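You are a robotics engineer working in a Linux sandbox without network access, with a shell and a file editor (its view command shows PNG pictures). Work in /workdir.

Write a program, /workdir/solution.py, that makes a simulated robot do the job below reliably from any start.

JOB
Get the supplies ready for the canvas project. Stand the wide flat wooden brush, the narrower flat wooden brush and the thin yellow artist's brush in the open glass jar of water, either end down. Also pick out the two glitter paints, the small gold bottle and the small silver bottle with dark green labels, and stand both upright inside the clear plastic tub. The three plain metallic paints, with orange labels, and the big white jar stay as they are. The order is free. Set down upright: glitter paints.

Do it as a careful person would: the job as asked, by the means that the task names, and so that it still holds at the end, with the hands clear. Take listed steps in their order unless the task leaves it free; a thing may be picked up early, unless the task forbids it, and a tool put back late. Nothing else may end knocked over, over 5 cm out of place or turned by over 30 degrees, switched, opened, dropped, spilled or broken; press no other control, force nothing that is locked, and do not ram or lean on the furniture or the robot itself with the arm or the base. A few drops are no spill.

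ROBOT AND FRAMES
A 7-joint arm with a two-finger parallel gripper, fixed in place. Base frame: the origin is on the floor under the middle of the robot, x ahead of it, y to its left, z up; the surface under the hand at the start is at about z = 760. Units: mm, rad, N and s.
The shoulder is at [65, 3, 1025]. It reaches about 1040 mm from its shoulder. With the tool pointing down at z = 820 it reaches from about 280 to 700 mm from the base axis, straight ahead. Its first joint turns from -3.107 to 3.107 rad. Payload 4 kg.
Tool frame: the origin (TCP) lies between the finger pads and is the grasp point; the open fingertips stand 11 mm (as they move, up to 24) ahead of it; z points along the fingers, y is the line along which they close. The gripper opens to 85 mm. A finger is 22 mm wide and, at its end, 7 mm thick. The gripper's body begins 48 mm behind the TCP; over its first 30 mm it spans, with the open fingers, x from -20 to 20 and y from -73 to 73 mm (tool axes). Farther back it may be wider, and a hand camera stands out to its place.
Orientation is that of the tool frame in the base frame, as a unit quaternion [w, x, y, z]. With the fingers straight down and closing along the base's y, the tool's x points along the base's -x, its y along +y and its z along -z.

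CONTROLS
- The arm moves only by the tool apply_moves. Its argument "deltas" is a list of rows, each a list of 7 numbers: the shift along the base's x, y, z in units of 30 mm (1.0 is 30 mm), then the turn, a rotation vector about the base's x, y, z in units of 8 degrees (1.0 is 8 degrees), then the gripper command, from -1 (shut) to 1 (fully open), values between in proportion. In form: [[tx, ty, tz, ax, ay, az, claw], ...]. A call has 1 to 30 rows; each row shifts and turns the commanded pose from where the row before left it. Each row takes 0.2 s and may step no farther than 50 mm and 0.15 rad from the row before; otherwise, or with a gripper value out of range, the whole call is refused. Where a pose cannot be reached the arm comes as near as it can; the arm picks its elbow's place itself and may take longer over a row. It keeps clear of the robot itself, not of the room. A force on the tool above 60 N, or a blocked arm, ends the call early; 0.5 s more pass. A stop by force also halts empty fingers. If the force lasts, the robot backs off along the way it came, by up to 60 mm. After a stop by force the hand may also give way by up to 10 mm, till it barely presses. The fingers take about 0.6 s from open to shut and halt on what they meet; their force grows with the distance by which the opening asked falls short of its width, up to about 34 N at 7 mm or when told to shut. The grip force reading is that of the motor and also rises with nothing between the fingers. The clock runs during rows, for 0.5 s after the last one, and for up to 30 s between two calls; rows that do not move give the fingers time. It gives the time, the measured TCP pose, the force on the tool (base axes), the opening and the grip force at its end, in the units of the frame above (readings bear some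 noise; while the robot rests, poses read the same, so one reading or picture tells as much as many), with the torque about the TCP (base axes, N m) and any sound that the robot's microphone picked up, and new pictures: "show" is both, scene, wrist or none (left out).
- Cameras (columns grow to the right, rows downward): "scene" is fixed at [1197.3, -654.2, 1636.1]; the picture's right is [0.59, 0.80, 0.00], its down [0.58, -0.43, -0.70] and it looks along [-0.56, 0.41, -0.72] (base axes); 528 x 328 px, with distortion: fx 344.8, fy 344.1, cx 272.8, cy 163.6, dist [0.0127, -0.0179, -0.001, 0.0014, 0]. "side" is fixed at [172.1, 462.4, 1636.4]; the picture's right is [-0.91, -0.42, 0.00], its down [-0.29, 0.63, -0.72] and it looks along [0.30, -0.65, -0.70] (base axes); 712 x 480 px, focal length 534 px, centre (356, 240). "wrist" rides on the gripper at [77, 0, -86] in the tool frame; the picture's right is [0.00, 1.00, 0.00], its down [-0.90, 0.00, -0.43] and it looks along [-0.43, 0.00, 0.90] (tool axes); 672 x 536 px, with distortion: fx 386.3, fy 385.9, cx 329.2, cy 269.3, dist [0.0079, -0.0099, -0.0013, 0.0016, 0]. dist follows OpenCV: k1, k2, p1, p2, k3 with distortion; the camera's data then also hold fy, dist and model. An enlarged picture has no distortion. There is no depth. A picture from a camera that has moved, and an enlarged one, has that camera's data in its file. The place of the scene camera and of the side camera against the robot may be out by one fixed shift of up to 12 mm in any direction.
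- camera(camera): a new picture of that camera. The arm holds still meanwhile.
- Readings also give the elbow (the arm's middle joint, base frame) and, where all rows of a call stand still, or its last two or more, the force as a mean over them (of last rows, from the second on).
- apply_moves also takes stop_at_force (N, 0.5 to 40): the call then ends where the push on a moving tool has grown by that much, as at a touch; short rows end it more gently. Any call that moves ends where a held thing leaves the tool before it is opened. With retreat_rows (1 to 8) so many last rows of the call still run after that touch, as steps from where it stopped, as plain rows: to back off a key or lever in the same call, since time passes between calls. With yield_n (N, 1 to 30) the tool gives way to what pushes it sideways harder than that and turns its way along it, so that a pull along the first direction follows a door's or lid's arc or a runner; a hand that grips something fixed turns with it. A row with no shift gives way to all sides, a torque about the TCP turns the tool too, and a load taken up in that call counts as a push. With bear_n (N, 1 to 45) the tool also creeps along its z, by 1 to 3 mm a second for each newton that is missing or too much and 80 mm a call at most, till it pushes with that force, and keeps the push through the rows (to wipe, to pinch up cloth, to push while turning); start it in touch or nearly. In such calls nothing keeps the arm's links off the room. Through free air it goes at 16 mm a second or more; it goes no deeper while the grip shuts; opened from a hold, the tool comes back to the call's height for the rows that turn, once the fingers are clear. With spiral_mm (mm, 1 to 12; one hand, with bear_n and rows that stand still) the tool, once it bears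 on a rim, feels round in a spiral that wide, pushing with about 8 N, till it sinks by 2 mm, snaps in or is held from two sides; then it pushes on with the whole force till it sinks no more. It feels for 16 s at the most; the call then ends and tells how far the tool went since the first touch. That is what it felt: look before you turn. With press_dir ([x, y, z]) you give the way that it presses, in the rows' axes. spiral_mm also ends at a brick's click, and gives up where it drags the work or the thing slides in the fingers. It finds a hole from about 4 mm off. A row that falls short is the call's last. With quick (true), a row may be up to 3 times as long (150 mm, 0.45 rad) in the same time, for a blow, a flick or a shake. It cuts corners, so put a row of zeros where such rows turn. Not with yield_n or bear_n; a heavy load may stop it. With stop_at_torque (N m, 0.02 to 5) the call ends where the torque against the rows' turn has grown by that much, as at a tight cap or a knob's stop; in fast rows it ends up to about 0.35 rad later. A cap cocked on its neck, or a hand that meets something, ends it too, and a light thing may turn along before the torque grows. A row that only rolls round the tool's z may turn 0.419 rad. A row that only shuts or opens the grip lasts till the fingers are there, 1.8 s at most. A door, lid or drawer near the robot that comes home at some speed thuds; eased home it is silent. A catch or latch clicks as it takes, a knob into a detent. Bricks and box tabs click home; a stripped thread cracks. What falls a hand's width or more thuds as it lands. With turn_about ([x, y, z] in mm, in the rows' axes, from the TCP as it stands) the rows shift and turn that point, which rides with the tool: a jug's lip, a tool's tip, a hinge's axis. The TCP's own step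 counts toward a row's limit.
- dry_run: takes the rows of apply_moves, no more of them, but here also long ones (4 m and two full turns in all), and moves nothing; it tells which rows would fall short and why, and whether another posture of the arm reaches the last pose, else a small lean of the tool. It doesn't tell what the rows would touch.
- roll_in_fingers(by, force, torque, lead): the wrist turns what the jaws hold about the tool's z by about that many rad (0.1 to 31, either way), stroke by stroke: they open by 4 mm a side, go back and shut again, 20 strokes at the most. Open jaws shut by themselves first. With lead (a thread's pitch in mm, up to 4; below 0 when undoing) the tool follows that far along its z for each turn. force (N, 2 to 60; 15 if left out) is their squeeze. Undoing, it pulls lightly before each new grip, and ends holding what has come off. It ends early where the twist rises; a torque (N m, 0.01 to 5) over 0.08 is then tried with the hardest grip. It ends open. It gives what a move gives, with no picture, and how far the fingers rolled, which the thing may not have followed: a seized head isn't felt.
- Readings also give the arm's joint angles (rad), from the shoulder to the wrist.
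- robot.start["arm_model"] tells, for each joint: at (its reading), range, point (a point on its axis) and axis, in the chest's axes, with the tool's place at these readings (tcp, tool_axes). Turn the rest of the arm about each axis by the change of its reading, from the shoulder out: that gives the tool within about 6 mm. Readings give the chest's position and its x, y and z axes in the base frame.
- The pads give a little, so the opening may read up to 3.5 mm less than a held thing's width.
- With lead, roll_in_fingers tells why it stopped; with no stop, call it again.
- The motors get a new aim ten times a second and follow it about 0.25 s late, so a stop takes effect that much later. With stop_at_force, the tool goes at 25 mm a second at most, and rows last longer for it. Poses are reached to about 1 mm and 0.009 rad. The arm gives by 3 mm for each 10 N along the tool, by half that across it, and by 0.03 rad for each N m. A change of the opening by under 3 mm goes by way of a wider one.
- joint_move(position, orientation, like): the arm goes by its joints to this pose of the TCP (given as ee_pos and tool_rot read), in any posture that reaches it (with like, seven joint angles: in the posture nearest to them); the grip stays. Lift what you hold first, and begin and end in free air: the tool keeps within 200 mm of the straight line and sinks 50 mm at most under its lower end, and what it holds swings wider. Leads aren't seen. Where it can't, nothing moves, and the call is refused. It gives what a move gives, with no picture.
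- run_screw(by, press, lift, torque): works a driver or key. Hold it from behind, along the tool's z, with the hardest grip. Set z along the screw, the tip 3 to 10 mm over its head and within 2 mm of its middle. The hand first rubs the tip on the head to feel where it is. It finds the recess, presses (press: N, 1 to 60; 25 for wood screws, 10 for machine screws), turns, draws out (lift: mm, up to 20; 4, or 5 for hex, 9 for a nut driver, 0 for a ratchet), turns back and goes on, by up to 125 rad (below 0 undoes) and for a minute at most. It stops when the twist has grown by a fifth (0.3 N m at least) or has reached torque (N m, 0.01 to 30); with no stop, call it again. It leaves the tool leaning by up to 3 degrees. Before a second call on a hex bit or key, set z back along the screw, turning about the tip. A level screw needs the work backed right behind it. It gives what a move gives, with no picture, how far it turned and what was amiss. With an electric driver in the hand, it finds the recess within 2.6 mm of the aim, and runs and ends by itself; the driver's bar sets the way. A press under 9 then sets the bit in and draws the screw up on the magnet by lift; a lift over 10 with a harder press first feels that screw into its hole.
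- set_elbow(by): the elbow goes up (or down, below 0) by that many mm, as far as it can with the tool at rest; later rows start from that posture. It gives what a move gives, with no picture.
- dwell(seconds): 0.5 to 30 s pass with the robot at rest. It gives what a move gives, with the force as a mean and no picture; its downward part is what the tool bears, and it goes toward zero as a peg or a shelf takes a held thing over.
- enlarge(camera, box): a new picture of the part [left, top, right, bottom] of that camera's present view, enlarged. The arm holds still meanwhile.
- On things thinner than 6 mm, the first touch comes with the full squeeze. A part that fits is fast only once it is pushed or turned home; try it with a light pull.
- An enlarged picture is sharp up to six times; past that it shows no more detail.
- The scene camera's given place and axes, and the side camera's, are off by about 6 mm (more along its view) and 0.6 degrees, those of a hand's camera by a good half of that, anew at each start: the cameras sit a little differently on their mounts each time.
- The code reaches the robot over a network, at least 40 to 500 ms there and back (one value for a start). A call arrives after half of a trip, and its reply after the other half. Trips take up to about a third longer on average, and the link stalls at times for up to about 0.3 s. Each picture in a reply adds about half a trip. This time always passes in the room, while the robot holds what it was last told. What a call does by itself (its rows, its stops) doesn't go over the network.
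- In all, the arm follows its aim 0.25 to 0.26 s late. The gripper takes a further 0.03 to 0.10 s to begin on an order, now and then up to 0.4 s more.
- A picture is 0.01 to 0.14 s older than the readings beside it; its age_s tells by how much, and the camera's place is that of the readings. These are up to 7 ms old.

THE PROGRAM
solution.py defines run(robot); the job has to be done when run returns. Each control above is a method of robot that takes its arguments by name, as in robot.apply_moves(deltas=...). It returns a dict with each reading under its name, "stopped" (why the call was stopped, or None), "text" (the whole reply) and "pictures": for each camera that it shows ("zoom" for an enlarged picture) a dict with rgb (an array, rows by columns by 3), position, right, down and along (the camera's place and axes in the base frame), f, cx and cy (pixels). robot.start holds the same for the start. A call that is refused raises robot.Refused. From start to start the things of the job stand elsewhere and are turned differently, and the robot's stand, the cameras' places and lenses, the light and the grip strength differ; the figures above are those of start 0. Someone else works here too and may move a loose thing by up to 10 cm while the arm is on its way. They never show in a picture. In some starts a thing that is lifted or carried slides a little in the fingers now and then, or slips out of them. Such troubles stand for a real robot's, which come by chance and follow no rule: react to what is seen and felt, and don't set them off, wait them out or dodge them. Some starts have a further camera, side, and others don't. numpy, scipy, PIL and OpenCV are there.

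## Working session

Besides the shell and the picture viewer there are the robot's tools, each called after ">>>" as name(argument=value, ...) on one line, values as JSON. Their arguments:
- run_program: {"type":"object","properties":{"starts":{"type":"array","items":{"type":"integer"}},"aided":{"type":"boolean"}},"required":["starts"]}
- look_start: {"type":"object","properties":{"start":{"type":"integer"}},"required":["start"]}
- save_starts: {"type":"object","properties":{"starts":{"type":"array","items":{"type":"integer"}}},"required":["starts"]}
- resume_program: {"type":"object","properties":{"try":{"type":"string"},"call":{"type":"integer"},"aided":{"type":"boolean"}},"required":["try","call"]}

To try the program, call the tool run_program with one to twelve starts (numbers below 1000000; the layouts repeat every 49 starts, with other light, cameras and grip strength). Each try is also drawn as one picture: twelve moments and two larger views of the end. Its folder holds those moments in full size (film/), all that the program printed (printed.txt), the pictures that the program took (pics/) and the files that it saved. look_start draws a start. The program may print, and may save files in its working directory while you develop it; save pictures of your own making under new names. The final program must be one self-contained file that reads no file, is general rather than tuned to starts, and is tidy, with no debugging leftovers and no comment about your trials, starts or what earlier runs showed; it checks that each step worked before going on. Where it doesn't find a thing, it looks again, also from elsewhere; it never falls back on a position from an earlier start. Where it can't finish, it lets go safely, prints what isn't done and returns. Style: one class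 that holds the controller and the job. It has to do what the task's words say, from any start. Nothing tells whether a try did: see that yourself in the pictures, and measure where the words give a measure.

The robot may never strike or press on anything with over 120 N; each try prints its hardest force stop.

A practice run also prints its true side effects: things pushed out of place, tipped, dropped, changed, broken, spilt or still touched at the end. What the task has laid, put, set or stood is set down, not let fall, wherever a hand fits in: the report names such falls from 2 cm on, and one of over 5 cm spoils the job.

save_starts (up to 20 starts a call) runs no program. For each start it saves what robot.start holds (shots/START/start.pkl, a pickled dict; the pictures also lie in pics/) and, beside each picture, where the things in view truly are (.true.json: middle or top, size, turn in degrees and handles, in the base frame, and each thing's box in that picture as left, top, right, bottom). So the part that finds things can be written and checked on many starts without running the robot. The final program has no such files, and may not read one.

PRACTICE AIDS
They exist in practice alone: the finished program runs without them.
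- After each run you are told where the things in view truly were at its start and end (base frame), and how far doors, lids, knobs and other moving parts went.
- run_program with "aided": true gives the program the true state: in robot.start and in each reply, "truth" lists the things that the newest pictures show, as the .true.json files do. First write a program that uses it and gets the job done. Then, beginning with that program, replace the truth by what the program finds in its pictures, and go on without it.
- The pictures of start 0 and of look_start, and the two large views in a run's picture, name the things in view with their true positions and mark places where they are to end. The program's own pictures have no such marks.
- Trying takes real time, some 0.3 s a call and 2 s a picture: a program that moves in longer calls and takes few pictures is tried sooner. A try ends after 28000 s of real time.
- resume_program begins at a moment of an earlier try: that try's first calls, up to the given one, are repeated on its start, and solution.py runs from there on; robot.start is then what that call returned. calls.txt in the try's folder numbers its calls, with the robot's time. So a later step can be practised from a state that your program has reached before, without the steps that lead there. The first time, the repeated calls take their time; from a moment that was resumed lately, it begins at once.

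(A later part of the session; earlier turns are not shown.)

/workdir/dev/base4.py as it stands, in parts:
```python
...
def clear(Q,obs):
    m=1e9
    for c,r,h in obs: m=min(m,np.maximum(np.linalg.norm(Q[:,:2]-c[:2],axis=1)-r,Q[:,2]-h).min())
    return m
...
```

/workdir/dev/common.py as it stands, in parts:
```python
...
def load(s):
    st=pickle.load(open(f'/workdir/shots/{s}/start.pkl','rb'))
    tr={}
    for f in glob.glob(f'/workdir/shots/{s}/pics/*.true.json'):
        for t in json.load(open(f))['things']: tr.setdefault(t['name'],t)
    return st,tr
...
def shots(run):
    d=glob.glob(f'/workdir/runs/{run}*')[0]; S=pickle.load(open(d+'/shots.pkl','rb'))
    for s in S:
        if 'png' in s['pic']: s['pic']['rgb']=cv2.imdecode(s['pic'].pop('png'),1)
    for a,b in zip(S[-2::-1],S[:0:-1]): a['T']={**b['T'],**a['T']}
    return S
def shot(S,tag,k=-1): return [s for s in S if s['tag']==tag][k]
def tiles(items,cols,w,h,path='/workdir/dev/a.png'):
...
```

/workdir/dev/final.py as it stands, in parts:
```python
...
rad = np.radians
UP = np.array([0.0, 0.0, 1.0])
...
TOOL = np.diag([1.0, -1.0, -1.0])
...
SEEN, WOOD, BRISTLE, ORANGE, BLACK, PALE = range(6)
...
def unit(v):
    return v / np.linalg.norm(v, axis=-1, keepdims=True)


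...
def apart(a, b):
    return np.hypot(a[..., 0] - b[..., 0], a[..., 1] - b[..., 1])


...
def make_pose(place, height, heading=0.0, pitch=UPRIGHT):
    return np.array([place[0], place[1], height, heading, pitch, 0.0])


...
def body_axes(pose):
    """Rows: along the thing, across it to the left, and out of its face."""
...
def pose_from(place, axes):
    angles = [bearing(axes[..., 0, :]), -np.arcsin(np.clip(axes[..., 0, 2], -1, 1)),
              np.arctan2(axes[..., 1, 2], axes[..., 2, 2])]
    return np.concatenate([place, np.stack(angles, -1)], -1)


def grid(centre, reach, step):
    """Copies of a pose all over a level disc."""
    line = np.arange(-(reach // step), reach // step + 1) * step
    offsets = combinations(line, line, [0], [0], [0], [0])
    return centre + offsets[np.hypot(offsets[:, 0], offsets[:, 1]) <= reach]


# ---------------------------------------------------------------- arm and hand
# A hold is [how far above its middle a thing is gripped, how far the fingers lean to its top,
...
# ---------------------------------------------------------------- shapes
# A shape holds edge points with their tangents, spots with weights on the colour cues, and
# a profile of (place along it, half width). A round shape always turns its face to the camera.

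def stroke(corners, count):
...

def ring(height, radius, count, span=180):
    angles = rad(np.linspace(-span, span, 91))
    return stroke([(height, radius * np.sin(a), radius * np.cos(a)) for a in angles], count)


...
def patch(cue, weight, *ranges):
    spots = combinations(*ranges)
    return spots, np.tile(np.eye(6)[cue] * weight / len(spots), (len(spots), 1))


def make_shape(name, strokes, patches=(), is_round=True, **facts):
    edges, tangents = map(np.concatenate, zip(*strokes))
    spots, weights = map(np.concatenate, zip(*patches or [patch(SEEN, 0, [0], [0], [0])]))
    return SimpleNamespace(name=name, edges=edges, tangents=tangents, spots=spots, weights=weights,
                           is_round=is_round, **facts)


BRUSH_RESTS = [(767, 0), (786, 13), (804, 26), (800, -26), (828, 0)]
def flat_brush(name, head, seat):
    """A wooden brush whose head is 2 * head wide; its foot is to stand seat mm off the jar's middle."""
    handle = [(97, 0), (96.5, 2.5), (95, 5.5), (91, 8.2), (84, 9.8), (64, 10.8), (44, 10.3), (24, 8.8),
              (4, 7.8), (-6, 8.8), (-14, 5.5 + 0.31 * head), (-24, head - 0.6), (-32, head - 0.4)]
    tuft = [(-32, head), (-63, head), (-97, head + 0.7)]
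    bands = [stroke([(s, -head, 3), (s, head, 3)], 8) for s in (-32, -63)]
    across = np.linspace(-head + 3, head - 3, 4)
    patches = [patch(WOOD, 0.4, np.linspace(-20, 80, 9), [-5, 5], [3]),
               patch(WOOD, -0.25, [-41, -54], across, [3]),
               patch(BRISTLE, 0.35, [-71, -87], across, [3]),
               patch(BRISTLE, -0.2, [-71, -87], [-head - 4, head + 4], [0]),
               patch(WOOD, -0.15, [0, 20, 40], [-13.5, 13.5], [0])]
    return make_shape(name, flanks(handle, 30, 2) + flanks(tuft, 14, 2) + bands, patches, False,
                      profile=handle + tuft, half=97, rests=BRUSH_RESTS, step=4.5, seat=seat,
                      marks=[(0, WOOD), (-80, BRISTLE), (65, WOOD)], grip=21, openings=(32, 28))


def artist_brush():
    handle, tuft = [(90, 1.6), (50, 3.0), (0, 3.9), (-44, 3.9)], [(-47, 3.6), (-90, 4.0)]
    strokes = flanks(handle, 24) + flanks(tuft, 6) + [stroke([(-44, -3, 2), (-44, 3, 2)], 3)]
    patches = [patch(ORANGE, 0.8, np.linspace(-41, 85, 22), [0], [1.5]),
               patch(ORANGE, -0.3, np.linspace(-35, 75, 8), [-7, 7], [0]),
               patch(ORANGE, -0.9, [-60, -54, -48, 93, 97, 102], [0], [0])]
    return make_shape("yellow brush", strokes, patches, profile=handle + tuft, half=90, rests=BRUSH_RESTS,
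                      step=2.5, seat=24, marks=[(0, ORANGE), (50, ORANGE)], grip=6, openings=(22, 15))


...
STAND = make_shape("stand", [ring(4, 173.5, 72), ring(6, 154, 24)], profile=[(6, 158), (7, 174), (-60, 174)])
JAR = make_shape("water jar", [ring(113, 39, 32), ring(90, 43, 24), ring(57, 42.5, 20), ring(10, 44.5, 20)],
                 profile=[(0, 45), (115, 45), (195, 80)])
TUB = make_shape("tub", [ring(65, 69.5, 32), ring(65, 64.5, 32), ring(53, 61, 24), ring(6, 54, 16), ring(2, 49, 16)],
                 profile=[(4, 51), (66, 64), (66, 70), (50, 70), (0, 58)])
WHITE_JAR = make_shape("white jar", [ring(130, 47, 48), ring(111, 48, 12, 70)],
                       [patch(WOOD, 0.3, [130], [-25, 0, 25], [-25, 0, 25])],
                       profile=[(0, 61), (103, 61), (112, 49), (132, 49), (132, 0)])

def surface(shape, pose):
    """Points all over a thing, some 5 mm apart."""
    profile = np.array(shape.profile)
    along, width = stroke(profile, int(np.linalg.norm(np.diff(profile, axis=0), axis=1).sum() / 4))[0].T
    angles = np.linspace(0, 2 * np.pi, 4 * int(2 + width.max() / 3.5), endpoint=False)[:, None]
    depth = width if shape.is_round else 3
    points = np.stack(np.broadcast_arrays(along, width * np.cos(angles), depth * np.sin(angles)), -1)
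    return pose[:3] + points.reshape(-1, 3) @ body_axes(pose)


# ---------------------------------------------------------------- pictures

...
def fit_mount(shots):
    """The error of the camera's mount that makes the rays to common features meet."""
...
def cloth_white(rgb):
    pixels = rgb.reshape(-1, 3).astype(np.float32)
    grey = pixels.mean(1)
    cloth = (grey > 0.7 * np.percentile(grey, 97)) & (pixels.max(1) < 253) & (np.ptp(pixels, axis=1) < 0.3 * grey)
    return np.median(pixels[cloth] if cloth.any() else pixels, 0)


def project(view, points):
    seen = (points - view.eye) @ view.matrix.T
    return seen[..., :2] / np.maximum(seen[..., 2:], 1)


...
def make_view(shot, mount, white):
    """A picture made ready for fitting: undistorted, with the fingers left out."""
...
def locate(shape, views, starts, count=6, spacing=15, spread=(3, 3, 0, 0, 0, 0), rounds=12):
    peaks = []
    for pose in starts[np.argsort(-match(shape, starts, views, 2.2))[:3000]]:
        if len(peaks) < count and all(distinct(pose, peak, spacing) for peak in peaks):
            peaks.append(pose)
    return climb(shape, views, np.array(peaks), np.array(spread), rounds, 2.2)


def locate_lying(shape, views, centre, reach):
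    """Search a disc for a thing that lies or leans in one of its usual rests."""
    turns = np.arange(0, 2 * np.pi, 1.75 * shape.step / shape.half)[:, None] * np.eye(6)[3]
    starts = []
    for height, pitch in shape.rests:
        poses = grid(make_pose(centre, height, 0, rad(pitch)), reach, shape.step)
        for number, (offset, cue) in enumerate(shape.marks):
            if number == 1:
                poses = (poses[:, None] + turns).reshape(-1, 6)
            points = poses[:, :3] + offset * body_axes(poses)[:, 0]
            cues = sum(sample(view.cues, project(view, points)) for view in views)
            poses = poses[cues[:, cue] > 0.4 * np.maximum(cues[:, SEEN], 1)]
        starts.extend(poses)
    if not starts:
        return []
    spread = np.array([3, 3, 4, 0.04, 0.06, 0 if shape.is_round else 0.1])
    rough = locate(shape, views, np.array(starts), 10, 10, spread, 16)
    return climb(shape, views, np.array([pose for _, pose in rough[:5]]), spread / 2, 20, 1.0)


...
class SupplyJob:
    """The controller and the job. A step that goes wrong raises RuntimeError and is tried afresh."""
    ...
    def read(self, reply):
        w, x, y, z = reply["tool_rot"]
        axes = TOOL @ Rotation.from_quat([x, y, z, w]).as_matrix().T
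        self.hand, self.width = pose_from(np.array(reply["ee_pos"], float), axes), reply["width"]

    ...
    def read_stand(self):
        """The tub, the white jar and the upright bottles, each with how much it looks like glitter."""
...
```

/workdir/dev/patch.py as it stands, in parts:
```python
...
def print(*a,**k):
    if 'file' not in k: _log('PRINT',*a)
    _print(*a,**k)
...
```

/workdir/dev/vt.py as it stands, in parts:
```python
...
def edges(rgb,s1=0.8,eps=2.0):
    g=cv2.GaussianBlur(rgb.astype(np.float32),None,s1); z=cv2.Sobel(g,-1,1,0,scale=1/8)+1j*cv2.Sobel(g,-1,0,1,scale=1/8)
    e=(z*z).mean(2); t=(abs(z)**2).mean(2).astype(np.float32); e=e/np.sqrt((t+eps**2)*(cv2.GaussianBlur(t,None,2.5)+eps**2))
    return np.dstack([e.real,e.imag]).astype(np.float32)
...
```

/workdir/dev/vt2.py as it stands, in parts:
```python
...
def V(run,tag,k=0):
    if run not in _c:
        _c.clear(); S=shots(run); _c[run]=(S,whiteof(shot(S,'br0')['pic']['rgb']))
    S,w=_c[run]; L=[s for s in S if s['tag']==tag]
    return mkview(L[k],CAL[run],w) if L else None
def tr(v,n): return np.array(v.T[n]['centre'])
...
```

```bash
        for score, pose, shape in sorted(fits, key=lambda fit: -fit[0]):
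            rivals = [other for kind, other in found.values() if kind.is_round == shape.is_round]
            if (score > (0.95 if shape is BOTTLE else 1.2) and shape.name not in found and not is_upright(pose)
                    and apart(pose, self.jar) > 50 and all(distinct(pose, rival, 14) for rival in rivals)):
                found[shape.name] = shape, pose
        return found

    # ------------------------------------------------------------ brushes

    def find_brush(self, shape):
        """Look where the hand last let go, on the cloth, and all along the way to the jar."""
        places = [] if self.let_go_at is None else [self.let_go_at[:3]]
        places += [*np.linspace(self.cloth, self.jar[:3], 4), self.stand[:3]]
        searched = []
        for place in places:
            if all(apart(place, other) > 90 for other in searched):
                searched.append(place)
                found = self.search(BRUSHES, place)
                if shape.name in found:
                    return found
        return {}

    def drag_aside(self, shape, pose, obstacles):
        """Make room for the fingers: press on the handle and draw it to the freer side."""
        left = level(pose[3] + np.pi / 2)
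        way = max((left, -left), key=lambda w: brush_grasp(shape, shifted(pose, 18 * w), obstacles).room)
        hand = hand_for(shifted(pose, 2 * way), np.array([35, rad(6), finger_tip(0) + 4]))
        face = body_axes(hand)[2]
        self.grip(0)
        self.fly(shifted(hand, 60 * face), hand)
        self.go(shifted(hand, 8 * face), step=10)
        if self.touch(shifted(hand, -6 * face), step=2):
            self.move([shifted(self.aim, 26 * way)], 2, bear_n=3)
        self.go(shifted(self.aim, 70 * face))

    def pick_brush(self, shape, pose, obstacles):
        grasp = brush_grasp(shape, pose, obstacles)
        above = shifted(grasp.hand, 60 * grasp.way_out + UP * 40)
        self.grip(grasp.opening)
        self.fly(above, grasp.hand, shifted(grasp.hand, UP * 110))
        score, seen = locate(shape, [self.view(self.snap())], grid(pose, 4, 2), 2, 3, (1.5, 1.5, 0, 0.01, 0, 0))[0]
        if score < 1.0:
            raise RuntimeError(f"the {shape.name} is no longer where it lay")
        left = level(pose[3] + np.pi / 2)
        grasp.hand = shifted(grasp.hand, left * ((seen - pose)[:3] @ left) / 2)
        self.pick(shape, pose, grasp, 13)

    def refit_hold(self, view):
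        """See how far the brush has slid or turned in the fingers."""
        changes = combinations(np.arange(-15, 41, 1.5), rad(np.arange(-12, 61, 2)), [0, 4, 8])
        holds = self.held.hold + changes
        axes = body_axes(self.hand)
        in_hand = SimpleNamespace(**{**vars(view), "eye": axes @ (view.eye - self.hand[:3]), "matrix": view.matrix @ axes.T})
        scores = np.max([match(self.held.shape, shifted(pose_in_hand(holds), [0, side, 0]), [in_hand], 0.5)
                         for side in (-1, 0, 1)], 0)
        best = np.argmax(scores - abs(changes) @ [0.008, 1.2, 0.015])
        if scores[best] < 0.6 or not rad(-8) < holds[best, 1] < rad(65):
            raise RuntimeError(f"the {self.held.shape.name} sits badly in the fingers")
        self.held.hold = holds[best]

    def over_jar(self, heading, offset, height):
        """The hand's pose with the brush's foot at this offset from the jar's axis, leaning away from the hand."""
        pose = make_pose(self.jar[:3] + offset * level(heading), height, heading, rad(-76))
        return hand_for(shifted(pose, self.held.shape.half * body_axes(pose)[0]), self.held.hold)

    def sight_jar(self):
        """With the brush in hand, choose the side to come from and find the jar anew. Gives the heading."""
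        for side, height in ((85, 1175), (-85, 1175), (120, 1290), (85, 1175), (-85, 1175), (85, 1175)):
            turns = rad(np.arange(-100, 1, 5))
            headings = bearing(self.jar) + turns
            merit = np.min([[ease(self.over_jar(h, 0, z)) for h in headings] for z in (JAR_FLOOR, 905)], 0)
            if self.jar_heading is not None:
                merit = np.minimum(merit, 0.15) - 0.1 * abs(headings - self.jar_heading)
            best = merit.argmax()
            way_in = [self.over_jar(headings[best], 0, z) for z in (905, JAR_FLOOR - 10)]
            view = self.view(self.look(self.jar[:3] + UP * 60, 32, side, height, turns[best], way_in))
            self.refit_hold(view)
            score, jar = locate(JAR, [view], grid(self.jar, 140, 4))[0]
            if score > 0.45:
                moved, self.jar = apart(jar, self.jar), jar
                if moved < 25:
                    return headings[best]
            elif height > 1200:
                (self.jar,), _ = self.scan(JAR)
        raise RuntimeError("the water jar can't be made out")

    def put_in_jar(self):
        for entry in (-5, -14, 5):
            heading, seat = self.sight_jar(), -self.held.shape.seat
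            self.go(self.over_jar(heading, entry - 50, 905), self.over_jar(heading, entry, 905))
            self.refit_hold(self.view(self.snap()))
            hover, bottom = self.over_jar(heading, entry, 905), self.over_jar(heading, seat, JAR_FLOOR)
            self.go(hover, step=10)
            if not self.touch(self.over_jar(heading, entry, 850), shifted(bottom, UP * 25), step=8):
                self.touch(shifted(bottom, UP * -15))
            if self.hand[2] < bottom[2] + 45:
                self.jar_heading = heading
                return self.release(body_axes(self.hand)[2], 14)
            self.go(raised(self.aim, hover[2] + 10), step=15)
        raise RuntimeError(f"the {self.held.shape.name} doesn't go into the jar")

    def stand_brush(self, shape):
        """One step toward having this brush in the jar. Tells whether it is there."""
        found = self.find_brush(shape)
        if not found:
            if self.let_go_at is not None and apart(self.let_go_at, self.jar) < 45:
                return True
            raise RuntimeError(f"the {shape.name} can't be seen")
        _, pose = found.pop(shape.name)
        obstacles = np.concatenate([surface(*thing) for thing in [*found.values(), (JAR, self.jar), (STAND, self.stand)]])
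        room = brush_grasp(shape, pose, obstacles).room
        if room < -30:
            raise RuntimeError(f"the {shape.name} is out of reach")
        if room < 0.5:
            self.drag_aside(shape, pose, obstacles)
            return False
        self.pick_brush(shape, pose, obstacles)
        self.put_in_jar()
        return shape.name not in self.search(BRUSHES, self.jar)

    # ------------------------------------------------------------ glitter paints

    def read_stand(self):
        """The tub, the white jar and the upright bottles, each with how much it looks like glitter."""
        shots, close_ups = self.look_round_stand(zoomed=True)
        views, close_ups = [self.view(shot) for shot in shots], [self.view(shot) for shot in close_ups]
        fits = [locate(shape, views, grid(self.stand, 160, 4))[0] for shape in (STAND, TUB, WHITE_JAR)]
        if min(score for score, _ in fits) < 0.5:
            (self.stand,), _ = self.scan(STAND)
            raise RuntimeError("the stand, the tub or the white jar can't be made out")
        self.stand, tub, white_jar = (pose for _, pose in fits)
        starts = grid(shifted(self.stand, UP * (BOTTLE.half + 1)), 160, 4)
        bottles = []
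        for score, pose in locate(BOTTLE, views, starts[apart(starts, white_jar) > 62], 12, 20):
            if score > 0.62 and len(bottles) < 5 and all(apart(pose, other) > 31 for other in bottles):
                bottles.append(pose)
        rated = []
        for pose in bottles:
            columns = [(white_jar, 58, 953)] + [(other, 19, 924) for other in bottles if other is not pose]
            sparkle, green, orange = read_label(pose, close_ups, columns)
            rated.append(SimpleNamespace(pose=pose, glitter=np.log(sparkle) + 0.5 * green - 0.8 * orange,
                                         plain=orange > 0.5 + green, in_tub=apart(pose, tub) < 40))
        return tub, white_jar, sorted(rated, key=lambda bottle: -bottle.glitter)

    def find_lying_bottle(self):
        for place in ([] if self.let_go_at is None else [self.let_go_at[:3]]) + [self.stand[:3], self.cloth]:
            for _, pose in self.search([BOTTLE], place).values():
                return pose
        return None

    def pick_bottle(self, pose, grasp):
        above = shifted(grasp.hand, 30 * grasp.way_out + UP * 50)
        self.grip(grasp.opening)
        self.fly(above, grasp.hand, shifted(grasp.hand, UP * 110))
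        score, _ = locate(CAP if is_upright(pose) else BOTTLE, [self.view(self.snap())], grid(pose, 4, 2), 2, 3)[0]
        if score < 0.6:
            raise RuntimeError("the glitter paint is no longer where it was")
        self.pick(BOTTLE, pose, grasp, 4)

    def place_in_tub(self, tub, inside, obstacles):
        """The pose for the held bottle that leaves the most room, the first one at the far side."""
        radius, angle, turn = combinations([22, 29], rad(np.arange(0, 360, 20)), rad(np.arange(-40, 41, 20))).T
        poses = np.array([make_pose(tub[:3] + r * level(bearing(tub) + a), TUB_FLOOR + BOTTLE.half, bearing(tub) + t)
                          for r, a, t in zip(radius, angle, turn)])
        hands = hand_for(poses, self.held.hold)
        gap = np.min([apart(poses, other) - 35 for other in inside] + [radius * 0 + 8], 0)
        room = np.minimum(gap, clearance(hands, self.width + 10, obstacles))
        room[ease(shifted(hands, UP * 90)) < 0] = -np.inf
        best = np.argmax(room + np.cos(angle) * (-1 if inside else 1) - abs(turn) - 0.3 * radius)
        if room[best] < 1:
            raise RuntimeError("there is no room in the tub")
        return poses[best]

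    def put_in_tub(self, tub, inside, obstacles):
        pose = self.place_in_tub(tub, inside, obstacles)
        hand, origin = hand_for(pose, self.held.hold), self.held.origin
        way = np.linspace(origin[:3], pose[:3], 30)
        beneath = obstacles[apart(obstacles[:, None], way).min(1) < 28, 2]
        lift = beneath.max(initial=TUB_FLOOR + 62) + 22 - TUB_FLOOR
        self.fly(shifted(hand, UP * lift), hand, height=hand[2] + lift if is_upright(origin) else CRUISE)
        score, seen = locate(TUB, [self.view(self.snap())], grid(tub, 130, 4))[0]
        if score > 0.6 and apart(seen, tub) > 10:
            raise RuntimeError("the tub has moved")
        if not self.touch(shifted(hand, UP * 22), step=8, force=3):
            self.touch(shifted(hand, UP * -12))
        if self.hand[2] > hand[2] + 25:
            raise RuntimeError("the glitter paint doesn't go down into the tub")
        self.release(UP, 10)

    def stand_glitter(self):
        """One step toward having both glitter paints upright in the tub. Tells whether they are."""
        tub, white_jar, bottles = self.read_stand()
        inside = [bottle.pose for bottle in bottles if bottle.in_tub]
        wanted = 2 - sum(bottle.in_tub and not bottle.plain for bottle in bottles)
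        if wanted <= 0:
            return True
        fallen = self.find_lying_bottle() if len(bottles) < 5 else None
        standing = [bottle.pose for bottle in bottles if not (bottle.in_tub or bottle.plain)]
        choices = []
        for pose in standing[:wanted] if fallen is None else [fallen] + standing[:wanted - 1]:
            things = [(BOTTLE, other) for other in [bottle.pose for bottle in bottles] + [fallen]
                      if other is not None and other is not pose]
            things += [(STAND, self.stand), (TUB, tub), (WHITE_JAR, white_jar), (JAR, self.jar)]
            obstacles = np.concatenate([surface(*thing) for thing in things])
            choices.append((bottle_grasp(pose, obstacles[apart(obstacles, pose) < 260]), pose, obstacles))
        if not choices:
            raise RuntimeError("a glitter paint can't be seen")
        grasp, pose, obstacles = max(choices, key=lambda choice: choice[0].merit)
        if grasp.room < -2:
            raise RuntimeError("the fingers have no room at the glitter paint")
        self.pick_bottle(pose, grasp)
        if is_upright(pose) or (grasp.hold[0] > 10 and grasp.hold[1] > rad(35)):
            self.put_in_tub(tub, inside, obstacles)
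        else:
            self.set_aside()
        return False

    # ------------------------------------------------------------ the job

    def get_clear(self):
        """Put down what the hand holds and lift the hand out of the way."""
        for _ in range(3):
            try:
                if self.held:
                    self.set_aside()
                return self.rise(CRUISE)
            except (RuntimeError, self.robot.Refused) as trouble:
                print(f"While getting clear: {trouble}")
        return None

    def persist(self, tries, step, *arguments):
        for _ in range(tries):
            try:
                if step(*arguments):
                    return True
            except (RuntimeError, self.robot.Refused) as trouble:
                print(f"Setback: {trouble}")
                self.get_clear()
        return False

    def run(self):
        if not self.persist(2, self.survey):
            print("Not done: the stand and the water jar weren't both found, so nothing was moved.")
            return
        undone = []
        for shape in BRUSHES:
            self.let_go_at = None
            if not self.persist(8, self.stand_brush, shape):
                undone.append(f"the {shape.name} is not in the jar")
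        self.let_go_at = None
        if not self.persist(10, self.stand_glitter):
            undone.append("the glitter paints are not both upright in the tub")
        self.get_clear()
        print("Not done: " + "; ".join(undone) + "." if undone else "Done.")


def run(robot):
    SupplyJob(robot).run()
E
cat > patch.py <<'E'


# ---- dev only
import pickle, time, traceback
_shots=[]; _t0=time.time()
def _log(*a):
    with open('log.txt','a') as f: print(*a,file=f)
def _p(p): return '%s %s'%(np.round(p[:3],1),np.round(np.degrees(p[3:])).astype(int))
def _wrap(name,after=None,before=None):
    orig=getattr(SupplyJob,name)
    def f(self,*a,**k):
        if before: before(self,*a,**k)
        r=orig(self,*a,**k)
        if after: after(self,r,*a,**k)
        return r
    setattr(SupplyJob,name,f)
def _rd(self,r,reply): self._last=reply
_wrap('read',_rd)
def _mv(self,r,targets,step=None,**k):
    t=targets[-1] if isinstance(targets,list) else targets; L=self._last
    _log('   mv' if step else '   jm',_p(t),'err',np.round((self.hand-t)[:3],1),'q',np.round(L['joint angles'],1),'w',L['width'],'g',L['grip_force'],'t',L['clock'],k or '',(r or '')[:50])
_wrap('move',_mv); _wrap('swing',_mv)
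_wrap('can_go',lambda self,r,*a: r or _log('   DRY FAIL',_p(a[-1])))
def _sn(self,r,*a):
    c=dict(r); c['png']=cv2.imencode('.png',c.pop('rgb'))[1]; c['mount']=self.mount; c['white']=self.white; _shots.append(c); _log('   shot',len(_shots)-1)
_wrap('snap',_sn); _wrap('zoom',_sn)
_wrap('survey',lambda s,r:_log('SURVEY',_p(s.stand),_p(s.jar),s.mount.round(1),s.white))
_wrap('search',lambda s,r,sh,pl:_log('SEARCH',pl[:2].round(),{k:_p(v[1]) for k,v in r.items()}))
_wrap('refit_hold',lambda s,r,v:_log('HOLD',s.held.hold[0].round(1),np.degrees(s.held.hold[1]).round(),s.held.hold[2].round(1)))
_wrap('read_stand',lambda s,r:_log('STAND tub',r[0][:2].round(1),'wj',r[1][:2].round(1),*['\n     %s gl %.2f plain %s in %s'%(b.pose[:2].round(1),b.glitter,b.plain,b.in_tub) for b in r[2]]))
_wrap('pick',None,lambda s,sh,p,g,a:_log('PICK',sh.name,_p(p),'room %.1f'%g.room,'open',g.opening,'hold',g.hold.round(2),'hand',_p(g.hand)))
for _n in ('drag_aside','put_in_jar','put_in_tub','set_aside','get_clear','release'): _wrap(_n,None,lambda s,*a,_n=_n:_log(_n.upper(),'real %.0f'%(time.time()-_t0)))
_locate,_lying,_label,_print=locate,locate_lying,read_label,print
def locate(shape,views,starts,*a,**k):
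    r=_locate(shape,views,starts,*a,**k)
    if len(a)<4 or a[0]<5: _log('  locate',shape.name,_p(r[0][1]),[round(float(s),2) for s,_ in r])
    return r
def locate_lying(shape,*a):
    r=_lying(shape,*a); _log('  lying',shape.name,*['%.2f %s;'%(s,_p(p)) for s,p in r[:2]]); return r
def read_label(*a):
    r=_label(*a); _log('  label',a[0][:2].round(),np.round(r,3)); return r
def print(*a,**k):
    if 'file' not in k: _log('PRINT',*a)
    _print(*a,**k)
def run(robot):
    try: SupplyJob(robot).run()
    except Exception: _log(traceback.format_exc()); raise
    finally: pickle.dump(_shots,open('shots.pkl','wb')); _log('END real %.0f'%(time.time()-_t0))
E
cat > mk.sh <<'E'
#!/bin/bash
cd /workdir/dev; cat final.py patch.py $@ > ../solution.py; python3 -c "import sys; sys.path.insert(0,'/workdir'); import solution" 
E
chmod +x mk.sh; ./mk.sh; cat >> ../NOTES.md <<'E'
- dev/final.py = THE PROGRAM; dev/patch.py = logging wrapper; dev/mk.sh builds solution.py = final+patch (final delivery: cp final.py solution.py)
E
cat > t_plan.py <<'E'
from final import *
import time
rng=np.random.default_rng(1)
st=make_pose([904,-66],821); tub=shifted(st,[-61,-1,0]); wj=shifted(st,[57,26,0]); plain=[shifted(st,[x,y,51]) for x,y in ((7,-56),(-18,-102),(26,-119))]
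base=[(STAND,st),(TUB,tub),(WHITE_JAR,wj)]+[(BOTTLE,p) for p in plain]
def show(p,o):
    p=shifted(st,[*p,51]); obs=np.concatenate([surface(*t) for t in base+[(BOTTLE,shifted(st,[*q,51])) for q in o]]); t=time.time()
    g=bottle_grasp(p,obs[apart(obs,p)<260]); print((p-st)[:2].round(),o,'room %.1f'%g.room,*((g.opening,g.hold.round(2),np.degrees(g.hand[3:]).round()) if g.room>-99 else ()),round(time.time()-t,1),len(obs))
show((-39,109),[(-15,78)]); show((-15,78),[(-39,109)]); show((-15,78),[]); show((99,-69),[]); show((70,113),[(-55,107)]); show((70,113),[]); show((22,114),[(-39,109)]); show((120,-40),[]); show((66,-70),[]); show((110,85),[]);show((70,-110),[])
E
python3 t_plan.py
```

```text
[-39. 109.] [(-15, 78)] room 7.7 38 [39.    0.87 13.  ] [-39. -40.   0.] 0.5 13704
[-15.  78.] [(-39, 109)] room 1.5 38 [42.    0.87 13.  ] [-34. -40.   0.] 0.4 13704
[-15.  78.] [] room 8.4 38 [39.    0.87 13.  ] [-20. -40.   0.] 0.4 12920
[ 99. -69.] [] room -6.7 38 [42.    0.44 13.  ] [ 13. -65.   0.] 0.1 12920
[ 70. 113.] [(-55, 107)] room -0.6 38 [39.    0.52 13.  ] [-25. -60.   0.] 0.1 13704
[ 70. 113.] [] room -0.6 38 [39.    0.52 13.  ] [-25. -60.   0.] 0.2 12920
[ 22. 114.] [(-39, 109)] room 3.5 38 [39.    0.87 13.  ] [-11. -40.   0.] 0.3 13704
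[120. -40.] [] room -14.2 38 [39.    0.44 13.  ] [  8. -65.   0.] 0.0 12920
[ 66. -70.] [] room -3.8 38 [39.   0.7 13. ] [  6. -50.   0.] 0.2 12920
[110.  85.] [] room -13.8 38 [39.    0.44 13.  ] [-20. -65.   0.] 0.1 12920
[  70. -110.] [] room -2.7 38 [42.   0.7 13. ] [-10. -50.   0.] 0.1 12920
```

```bash
cd /workdir/dev; cat > t_wj.py <<'E'
from vt2 import *
ims=[]
for run in (RUNS[7],RUNS[8]):
  for tag in ('st0_zoom','st1_zoom','st2_zoom','bdown0'):
    v=V(run,tag); c=tr(v,'base paint jar'); im=v.rgb.astype(np.uint8).copy(); y=np.radians(v.T['round display stand']['yaw']+90)
    a=np.radians(np.arange(0,360,5)); e=np.stack([np.cos(a),np.sin(a)],1); e=e/(abs(e)**4).sum(1,keepdims=True)**.25*[51,54.5]
    for z,col in ((823,(255,0,0)),(921,(0,0,255))):
        P=np.c_[e,0*a+z]@Rotation.from_rotvec(UP*y).as_matrix().T+c*[1,1,0]
        for u in project(v,P): cv2.circle(im,tuple(np.int32(u.round()).tolist()),1,col,-1)
    u=project(v,c*[1,1,0]+UP*900); h=int(110*v.focal/np.linalg.norm(c-v.eye)); x,yy=np.int32(u); ims.append((tag,im[max(0,yy-h):yy+h,max(0,x-h):x+h]))
print(v.T['base paint jar'],[k for k in v.T])
tiles(ims,4,420,420)
E
python3 t_wj.py
```

```text
Traceback (most recent call last):
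  File "/workdir/dev/t_wj.py", line 5, in <module>
    v=V(run,tag); c=tr(v,'base paint jar'); im=v.rgb.astype(np.uint8).copy(); y=np.radians(v.T['round display stand']['yaw']+90)
                    ~~^^^^^^^^^^^^^^^^^^^^
  File "/workdir/dev/vt2.py", line 28, in tr
    def tr(v,n): return np.array(v.T[n]['centre'])
                                 ^^^
AttributeError: 'NoneType' object has no attribute 'T'
```

```bash
cd /workdir/dev; sed -i "s/'bdown0'/'bnear0'/" t_wj.py; python3 t_wj.py
```

```text
{'name': 'base paint jar', 'centre': [687.0, -672.0, 885.0], 'size': [109.0, 102.0, 128.0], 'yaw': -134.0, 'tilt': 0, 'foot_top_z': [821.0, 949.0]} ['wide chip brush', 'rinsing jar', 'round display stand', 'narrow chip brush', 'yellow artist brush', 'gold glitter paint bottle', 'clear mixing tub', 'silver glitter paint bottle', 'small white canvas', 'white rag', 'drop cloth', 'pearl paint flip lid', 'black bottle cap', 'silver paint flip lid', 'gold paint flip lid', 'pearl paint bottle', 'silver paint bottle', 'silver glitter paint flip lid', 'gold glitter paint flip lid', 'brown jar lid', 'zip bag', 'base paint jar', 'gold paint bottle', 'sponge']
```

View /workdir/dev/a.png

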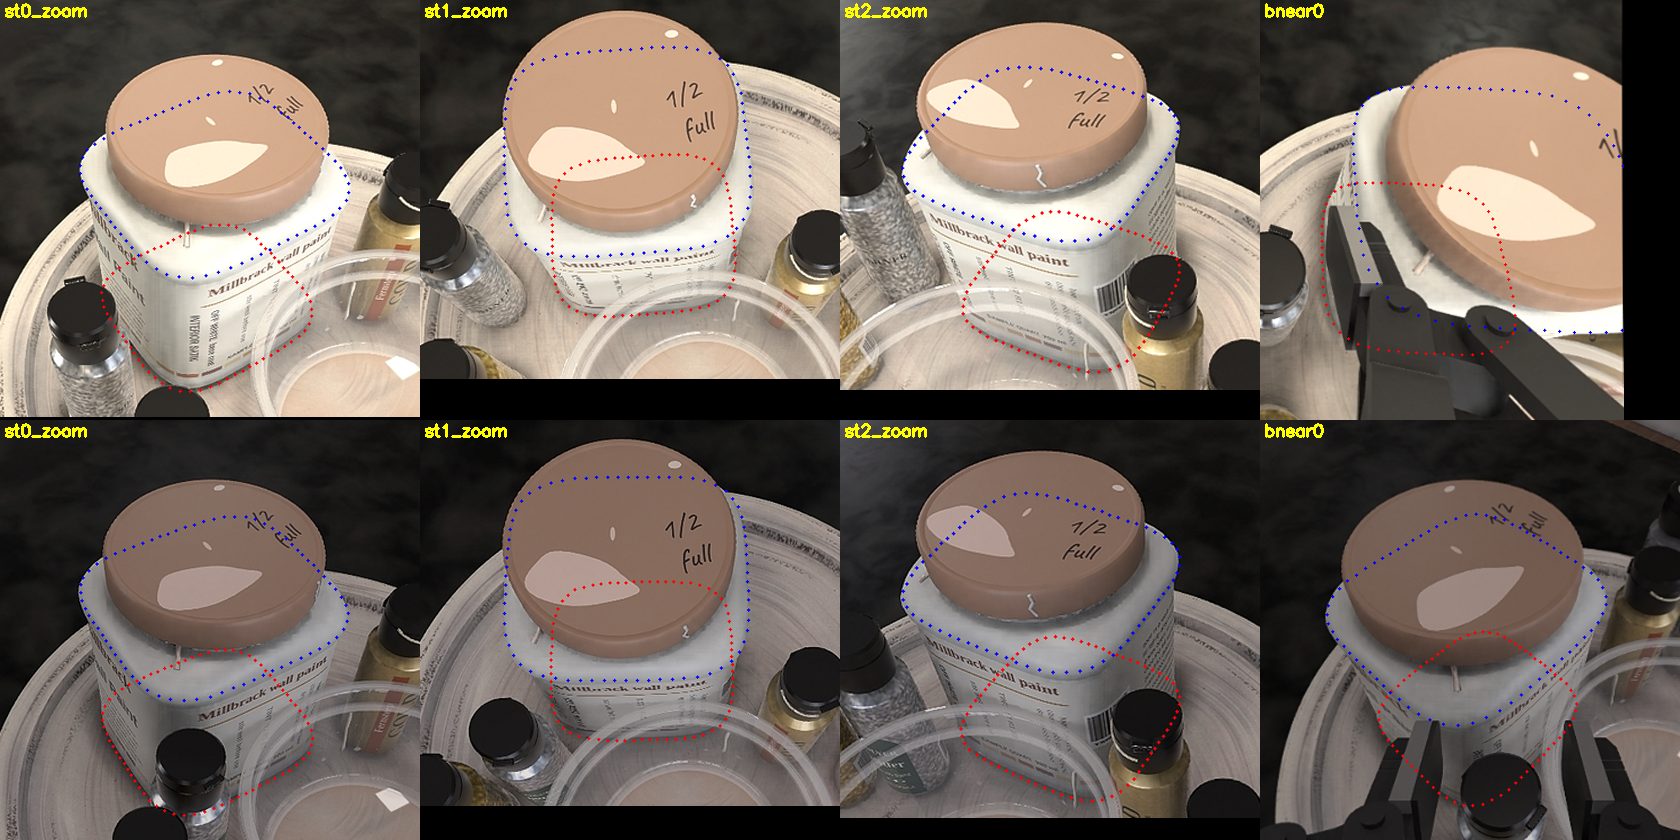

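```bash
cd /workdir/dev; python3 - <<'E'
s=open('final.py').read()
s=s.replace('''# A shape holds edge points with their tangents, spots with weights on the colour cues, and
# a profile of (place along it, half width). A round shape always turns its face to the camera.''','''# A shape holds edge points with their tangents, spots with weights on the colour cues, and a shell
# of points. A profile lists (place along it, half width). A round shape turns its face to the camera.''')
s=s.replace('''def ring(height, radius, count, span=180):
    angles = rad(np.linspace(-span, span, 91))
    return stroke([(height, radius * np.sin(a), radius * np.cos(a)) for a in angles], count)
''','''def section(count, span=180, boxy=False):
    """Points round a unit circle, or round the white jar's rounded oblong."""
    angles = rad(np.linspace(-span, span, count))
    points = np.c_[np.sin(angles), np.cos(angles)]
    return points / np.linalg.norm(points, 4, axis=1, keepdims=True) * [1, 0.94] if boxy else points


def ring(height, radius, count, span=180, boxy=False):
    return stroke(np.c_[np.full(91, height), radius * section(91, span, boxy)], count)


def lathe(profile, boxy=False, depth=np.inf):
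    """Points all over a turned body, some 5 mm apart; depth flattens it."""
    length = np.linalg.norm(np.diff(profile, axis=0), axis=1).sum()
    points = [(along, *(width * point)) for along, width in stroke(profile, int(length / 4))[0]
              for point in section(4 * int(2 + width / 3.5) + 1, boxy=boxy)[1:]]
    return np.clip(points, [-np.inf, -np.inf, -depth], [np.inf, np.inf, depth])
''')
a=s.index('def surface'); b=s.index('# ---------------------------------------------------------------- pictures')
s=s[:a]+'''def surfaces(things):
    return np.concatenate([pose[:3] + shape.shell @ body_axes(pose) for shape, pose in things])


'''+s[b:]
s=s.replace('profile=handle + tuft, half=97','shell=lathe(handle + tuft, depth=3), half=97').replace('profile=handle + tuft, half=90, rests=BRUSH_RESTS,\n                      step','shell=lathe(handle + tuft), half=90,\n                      rests=BRUSH_RESTS, step')
import re
s=re.sub(r'profile=(\[\(.*?\)\])',r'shell=lathe(\1)',s)
a=s.index('WHITE_JAR = '); b=s.index('def surfaces')
s=s[:a]+'''WHITE_JAR = make_shape("white jar", [ring(130, 47, 64), ring(95, 54.5, 32, boxy=True), ring(2, 54, 32, boxy=True)],
                       [patch(WOOD, 0.3, [130], [-25, 0, 25], [-25, 0, 25])], False,
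                       shell=np.r_[lathe([(0, 54.5), (95, 54.5), (104, 46)], True), lathe([(108, 48), (131, 48), (131, 0)])])


'''+s[b:]
s=s.replace("np.concatenate([surface(*thing) for thing in [*found.values(), (JAR, self.jar), (STAND, self.stand)]])","surfaces([*found.values(), (JAR, self.jar), (STAND, self.stand)])")
s=s.replace("np.concatenate([surface(*thing) for thing in things])","surfaces(things)")
s=s.replace('''        fits = [locate(shape, views, grid(self.stand, 160, 4))[0] for shape in (STAND, TUB, WHITE_JAR)]
''','''        starts = grid(self.stand, 140, 4)
        fits = [locate(STAND, views, starts)[0], locate(TUB, views, starts)[0],
                locate(WHITE_JAR, views, turned(starts, rad(np.arange(0, 180, 30))), spread=(3, 3, 0, 0.2, 0, 0))[0]]
''')
s=s.replace('''# ---------------------------------------------------------------- arm and hand''','''def turned(poses, headings):
    return (poses[:, None] + headings[:, None] * np.eye(6)[3]).reshape(-1, 6)


# ---------------------------------------------------------------- arm and hand''')
s=s.replace("""    turns = np.arange(0, 2 * np.pi, 1.75 * shape.step / shape.half)[:, None] * np.eye(6)[3]
""","").replace("poses = (poses[:, None] + turns).reshape(-1, 6)","poses = turned(poses, np.arange(0, 2 * np.pi, 1.75 * shape.step / shape.half))")
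open('final.py','w').write(s)
E
sed -i 's/np.concatenate(\[surface(\*t) for t in \(base+.*in o\]\)\]); t=/surfaces(\1); t=/' t_plan.py; python3 t_plan.py
cat > vt3.py <<'E'
from common import *
import final; from final import *
import time,sys
CAL=pickle.load(open('/workdir/dev/cal.pkl','rb')); RUNS=sorted(CAL); _c={}
def toshot(s): return dict(s['pic'],hand=pose_from(s['p'],TOOL@s['R'].T),width=s['w'])
def V(run,tag,k=0):
    if run not in _c:
        _c.clear(); S=shots(run); x=CAL[run]; A=np.array([[0,-1,0],[-np.cos(.4433),0,np.sin(.4433)],[-np.sin(.4433),0,-np.cos(.4433)]])
        _c[run]=(S,cloth_white(shot(S,'br0')['pic']['rgb']),np.r_[x[:3]@A,x[3:]@A])
    S,w,m=_c[run]; L=[s for s in S if s['tag']==tag]
    if not L: return None
    v=make_view(toshot(L[k]),m,w); v.T=L[k]['T']; return v
def tr(v,n): return np.array(v.T[n]['centre'])
def draw(v,shape,pose,im=None,col=(255,0,0)):
    im=v.rgb.astype(np.uint8).copy() if im is None else im; ax=body_axes(pose)
    if shape.is_round: l=unit(np.cross(v.eye-pose[:3],ax[0])); ax=np.stack([ax[0],l,np.cross(ax[0],l)])
    for u in project(v,pose[:3]+shape.edges@ax): cv2.circle(im,tuple(np.int32(u.round()).tolist()),1,col,-1)
    return im
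def newshots(run):
    d=glob.glob(f'/workdir/runs/{run}*')[0]; S=pickle.load(open(d+'/shots.pkl','rb'))
    for s in S: s['rgb']=cv2.imdecode(s.pop('png'),1)
    return S
def nv(s): return make_view(s,s['mount'],s['white'])
E
cat > t_wj.py <<'E'
from vt3 import *
for run in RUNS:
    vs=[V(run,'st%d'%i) for i in range(3)]; zs=[V(run,'st%d_zoom'%i) for i in range(3)]; v=vs[0]; c=tr(v,'round display stand'); t=time.time()
    if run==RUNS[0]: S=_c0=shots(run); print(fit_mount([toshot(shot(S,k,0)) for k in ['scan0','scan1','st0','st1','st2','br0','br1','look0']]).round(1),sys.modules['vt3']._c[run][2].round(1))
    j=SupplyJob.__new__(SupplyJob); j.stand=make_pose(c,821); j.look_round_stand=lambda zoomed:(vs,zs); j.view=lambda x:x
    L=[]; o=read_label
    final.read_label=lambda *a:(L.append(o(*a)),L[-1])[1]
    tub,wj,B=j.read_stand(); G=[tr(v,n) for n in ('gold glitter paint bottle','silver glitter paint bottle')]
    print(run[9:],(wj[:2]-tr(v,'base paint jar')[:2]).round(1),'yaw %.0f'%((np.degrees(wj[3])-v.T['base paint jar']['yaw'])%180),*['%s%.2f%s'%('G' if min(apart(b.pose,g) for g in G)<5 else 'p',b.glitter,'P' if b.plain else '') for b in B],[ '%.1f/%.1f'%l[1:] for l in L],round(time.time()-t,1))
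E
python3 t_wj.py
```

```text
[-39. 109.] [(-15, 78)] room 7.7 38 [39.    0.87 13.  ] [-39. -40.   0.] 0.4 11960
[-15.  78.] [(-39, 109)] room 1.8 38 [42.    0.87 13.  ] [-34. -40.   0.] 0.3 11960
[-15.  78.] [] room 8.8 38 [39.    0.96 13.  ] [-13. -35.   0.] 0.3 11252
[ 99. -69.] [] room -3.7 38 [42.    0.44 13.  ] [ 13. -65.   0.] 0.1 11252
[ 70. 113.] [(-55, 107)] room 3.3 38 [39.    0.44 13.  ] [-32. -65.   0.] 0.1 11960
[ 70. 113.] [] room 3.3 38 [39.    0.44 13.  ] [-32. -65.   0.] 0.1 11252
[ 22. 114.] [(-39, 109)] room 5.1 38 [39.    0.79 13.  ] [-11. -45.   0.] 0.3 11960
[120. -40.] [] room -14.0 38 [39.    0.52 13.  ] [  1. -60.   0.] 0.0 11252
[ 66. -70.] [] room -3.7 38 [39.   0.7 13. ] [  6. -50.   0.] 0.1 11252
[110.  85.] [] room -12.4 38 [39.    0.44 13.  ] [-20. -65.   0.] 0.1 11252
[  70. -110.] [] room -2.2 38 [42.   0.7 13. ] [-10. -50.   0.] 0.1 11252
[-3.7 -0.7 -4.1 -0.2  0.6  0.9] [-3.7 -0.7 -4.1 -0.2  0.6  0.9]
1032 [-0.5 -1.2] yaw 80 G-3.73 G-4.26 p-5.97P p-6.09P p-6.62P ['0.0/1.0', '0.0/1.0', '0.0/1.0', '0.0/0.0', '1.0/0.0'] 11.1
1029 [1.  1.9] yaw 85 G-2.82 G-3.26 p-5.31P p-5.39P p-5.91P ['0.0/1.0', '0.0/1.0', '1.0/0.0', '1.0/0.0', '0.0/1.0'] 5.8
1034 [ 1.  -0.3] yaw 85 G-2.81 G-3.29 p-5.15P p-5.37P p-5.90P ['0.0/1.0', '0.0/1.0', '1.0/0.0', '0.0/1.0', '1.0/0.0'] 5.7
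1035 [0.6 0.2] yaw 91 G-3.14 G-4.07 p-5.27P p-5.59P p-6.28P ['0.0/1.0', '0.0/1.0', '1.0/0.0', '0.0/1.0', '0.0/0.0'] 5.6
1040 [1.  0.6] yaw 85 G-3.15 G-3.48 p-5.58P p-5.59P p-6.28P ['0.0/1.0', '0.0/1.0', '0.0/1.0', '1.0/0.0', '1.0/0.0'] 5.7
1042 [-0.4  0.1] yaw 180 G-3.73 G-4.72 p-6.11P p-6.17P p-6.86P ['0.0/1.0', '1.0/0.0', '0.0/1.0', '0.0/1.0', '0.0/0.0'] 5.3
1045 [-0.6 -1.5] yaw 0 G-3.03 G-3.27 p-5.50P p-5.55P p-5.98P ['0.0/1.0', '1.0/0.0', '0.0/1.0', '1.0/0.0', '0.0/1.0'] 5.3
1051 [-0.5 -0.2] yaw 175 G-2.85 G-3.53 p-5.18P p-5.34P p-5.89P ['0.0/1.0', '0.0/0.0', '1.0/0.0', '0.0/1.0', '0.0/1.0'] 5.1
1055 [0.1 1. ] yaw 80 G-2.67 G-3.09 p-5.13P p-5.14P p-5.74P ['0.0/1.0', '1.0/0.0', '0.0/1.0', '1.0/0.0', '0.0/1.0'] 5.2
1057 [-0.4  1.7] yaw 86 G-2.81 G-3.28 p-5.33P p-5.45P p-5.89P ['0.0/1.0', '0.0/1.0', '1.0/0.0', '1.0/0.0', '0.0/1.0'] 5.0
```

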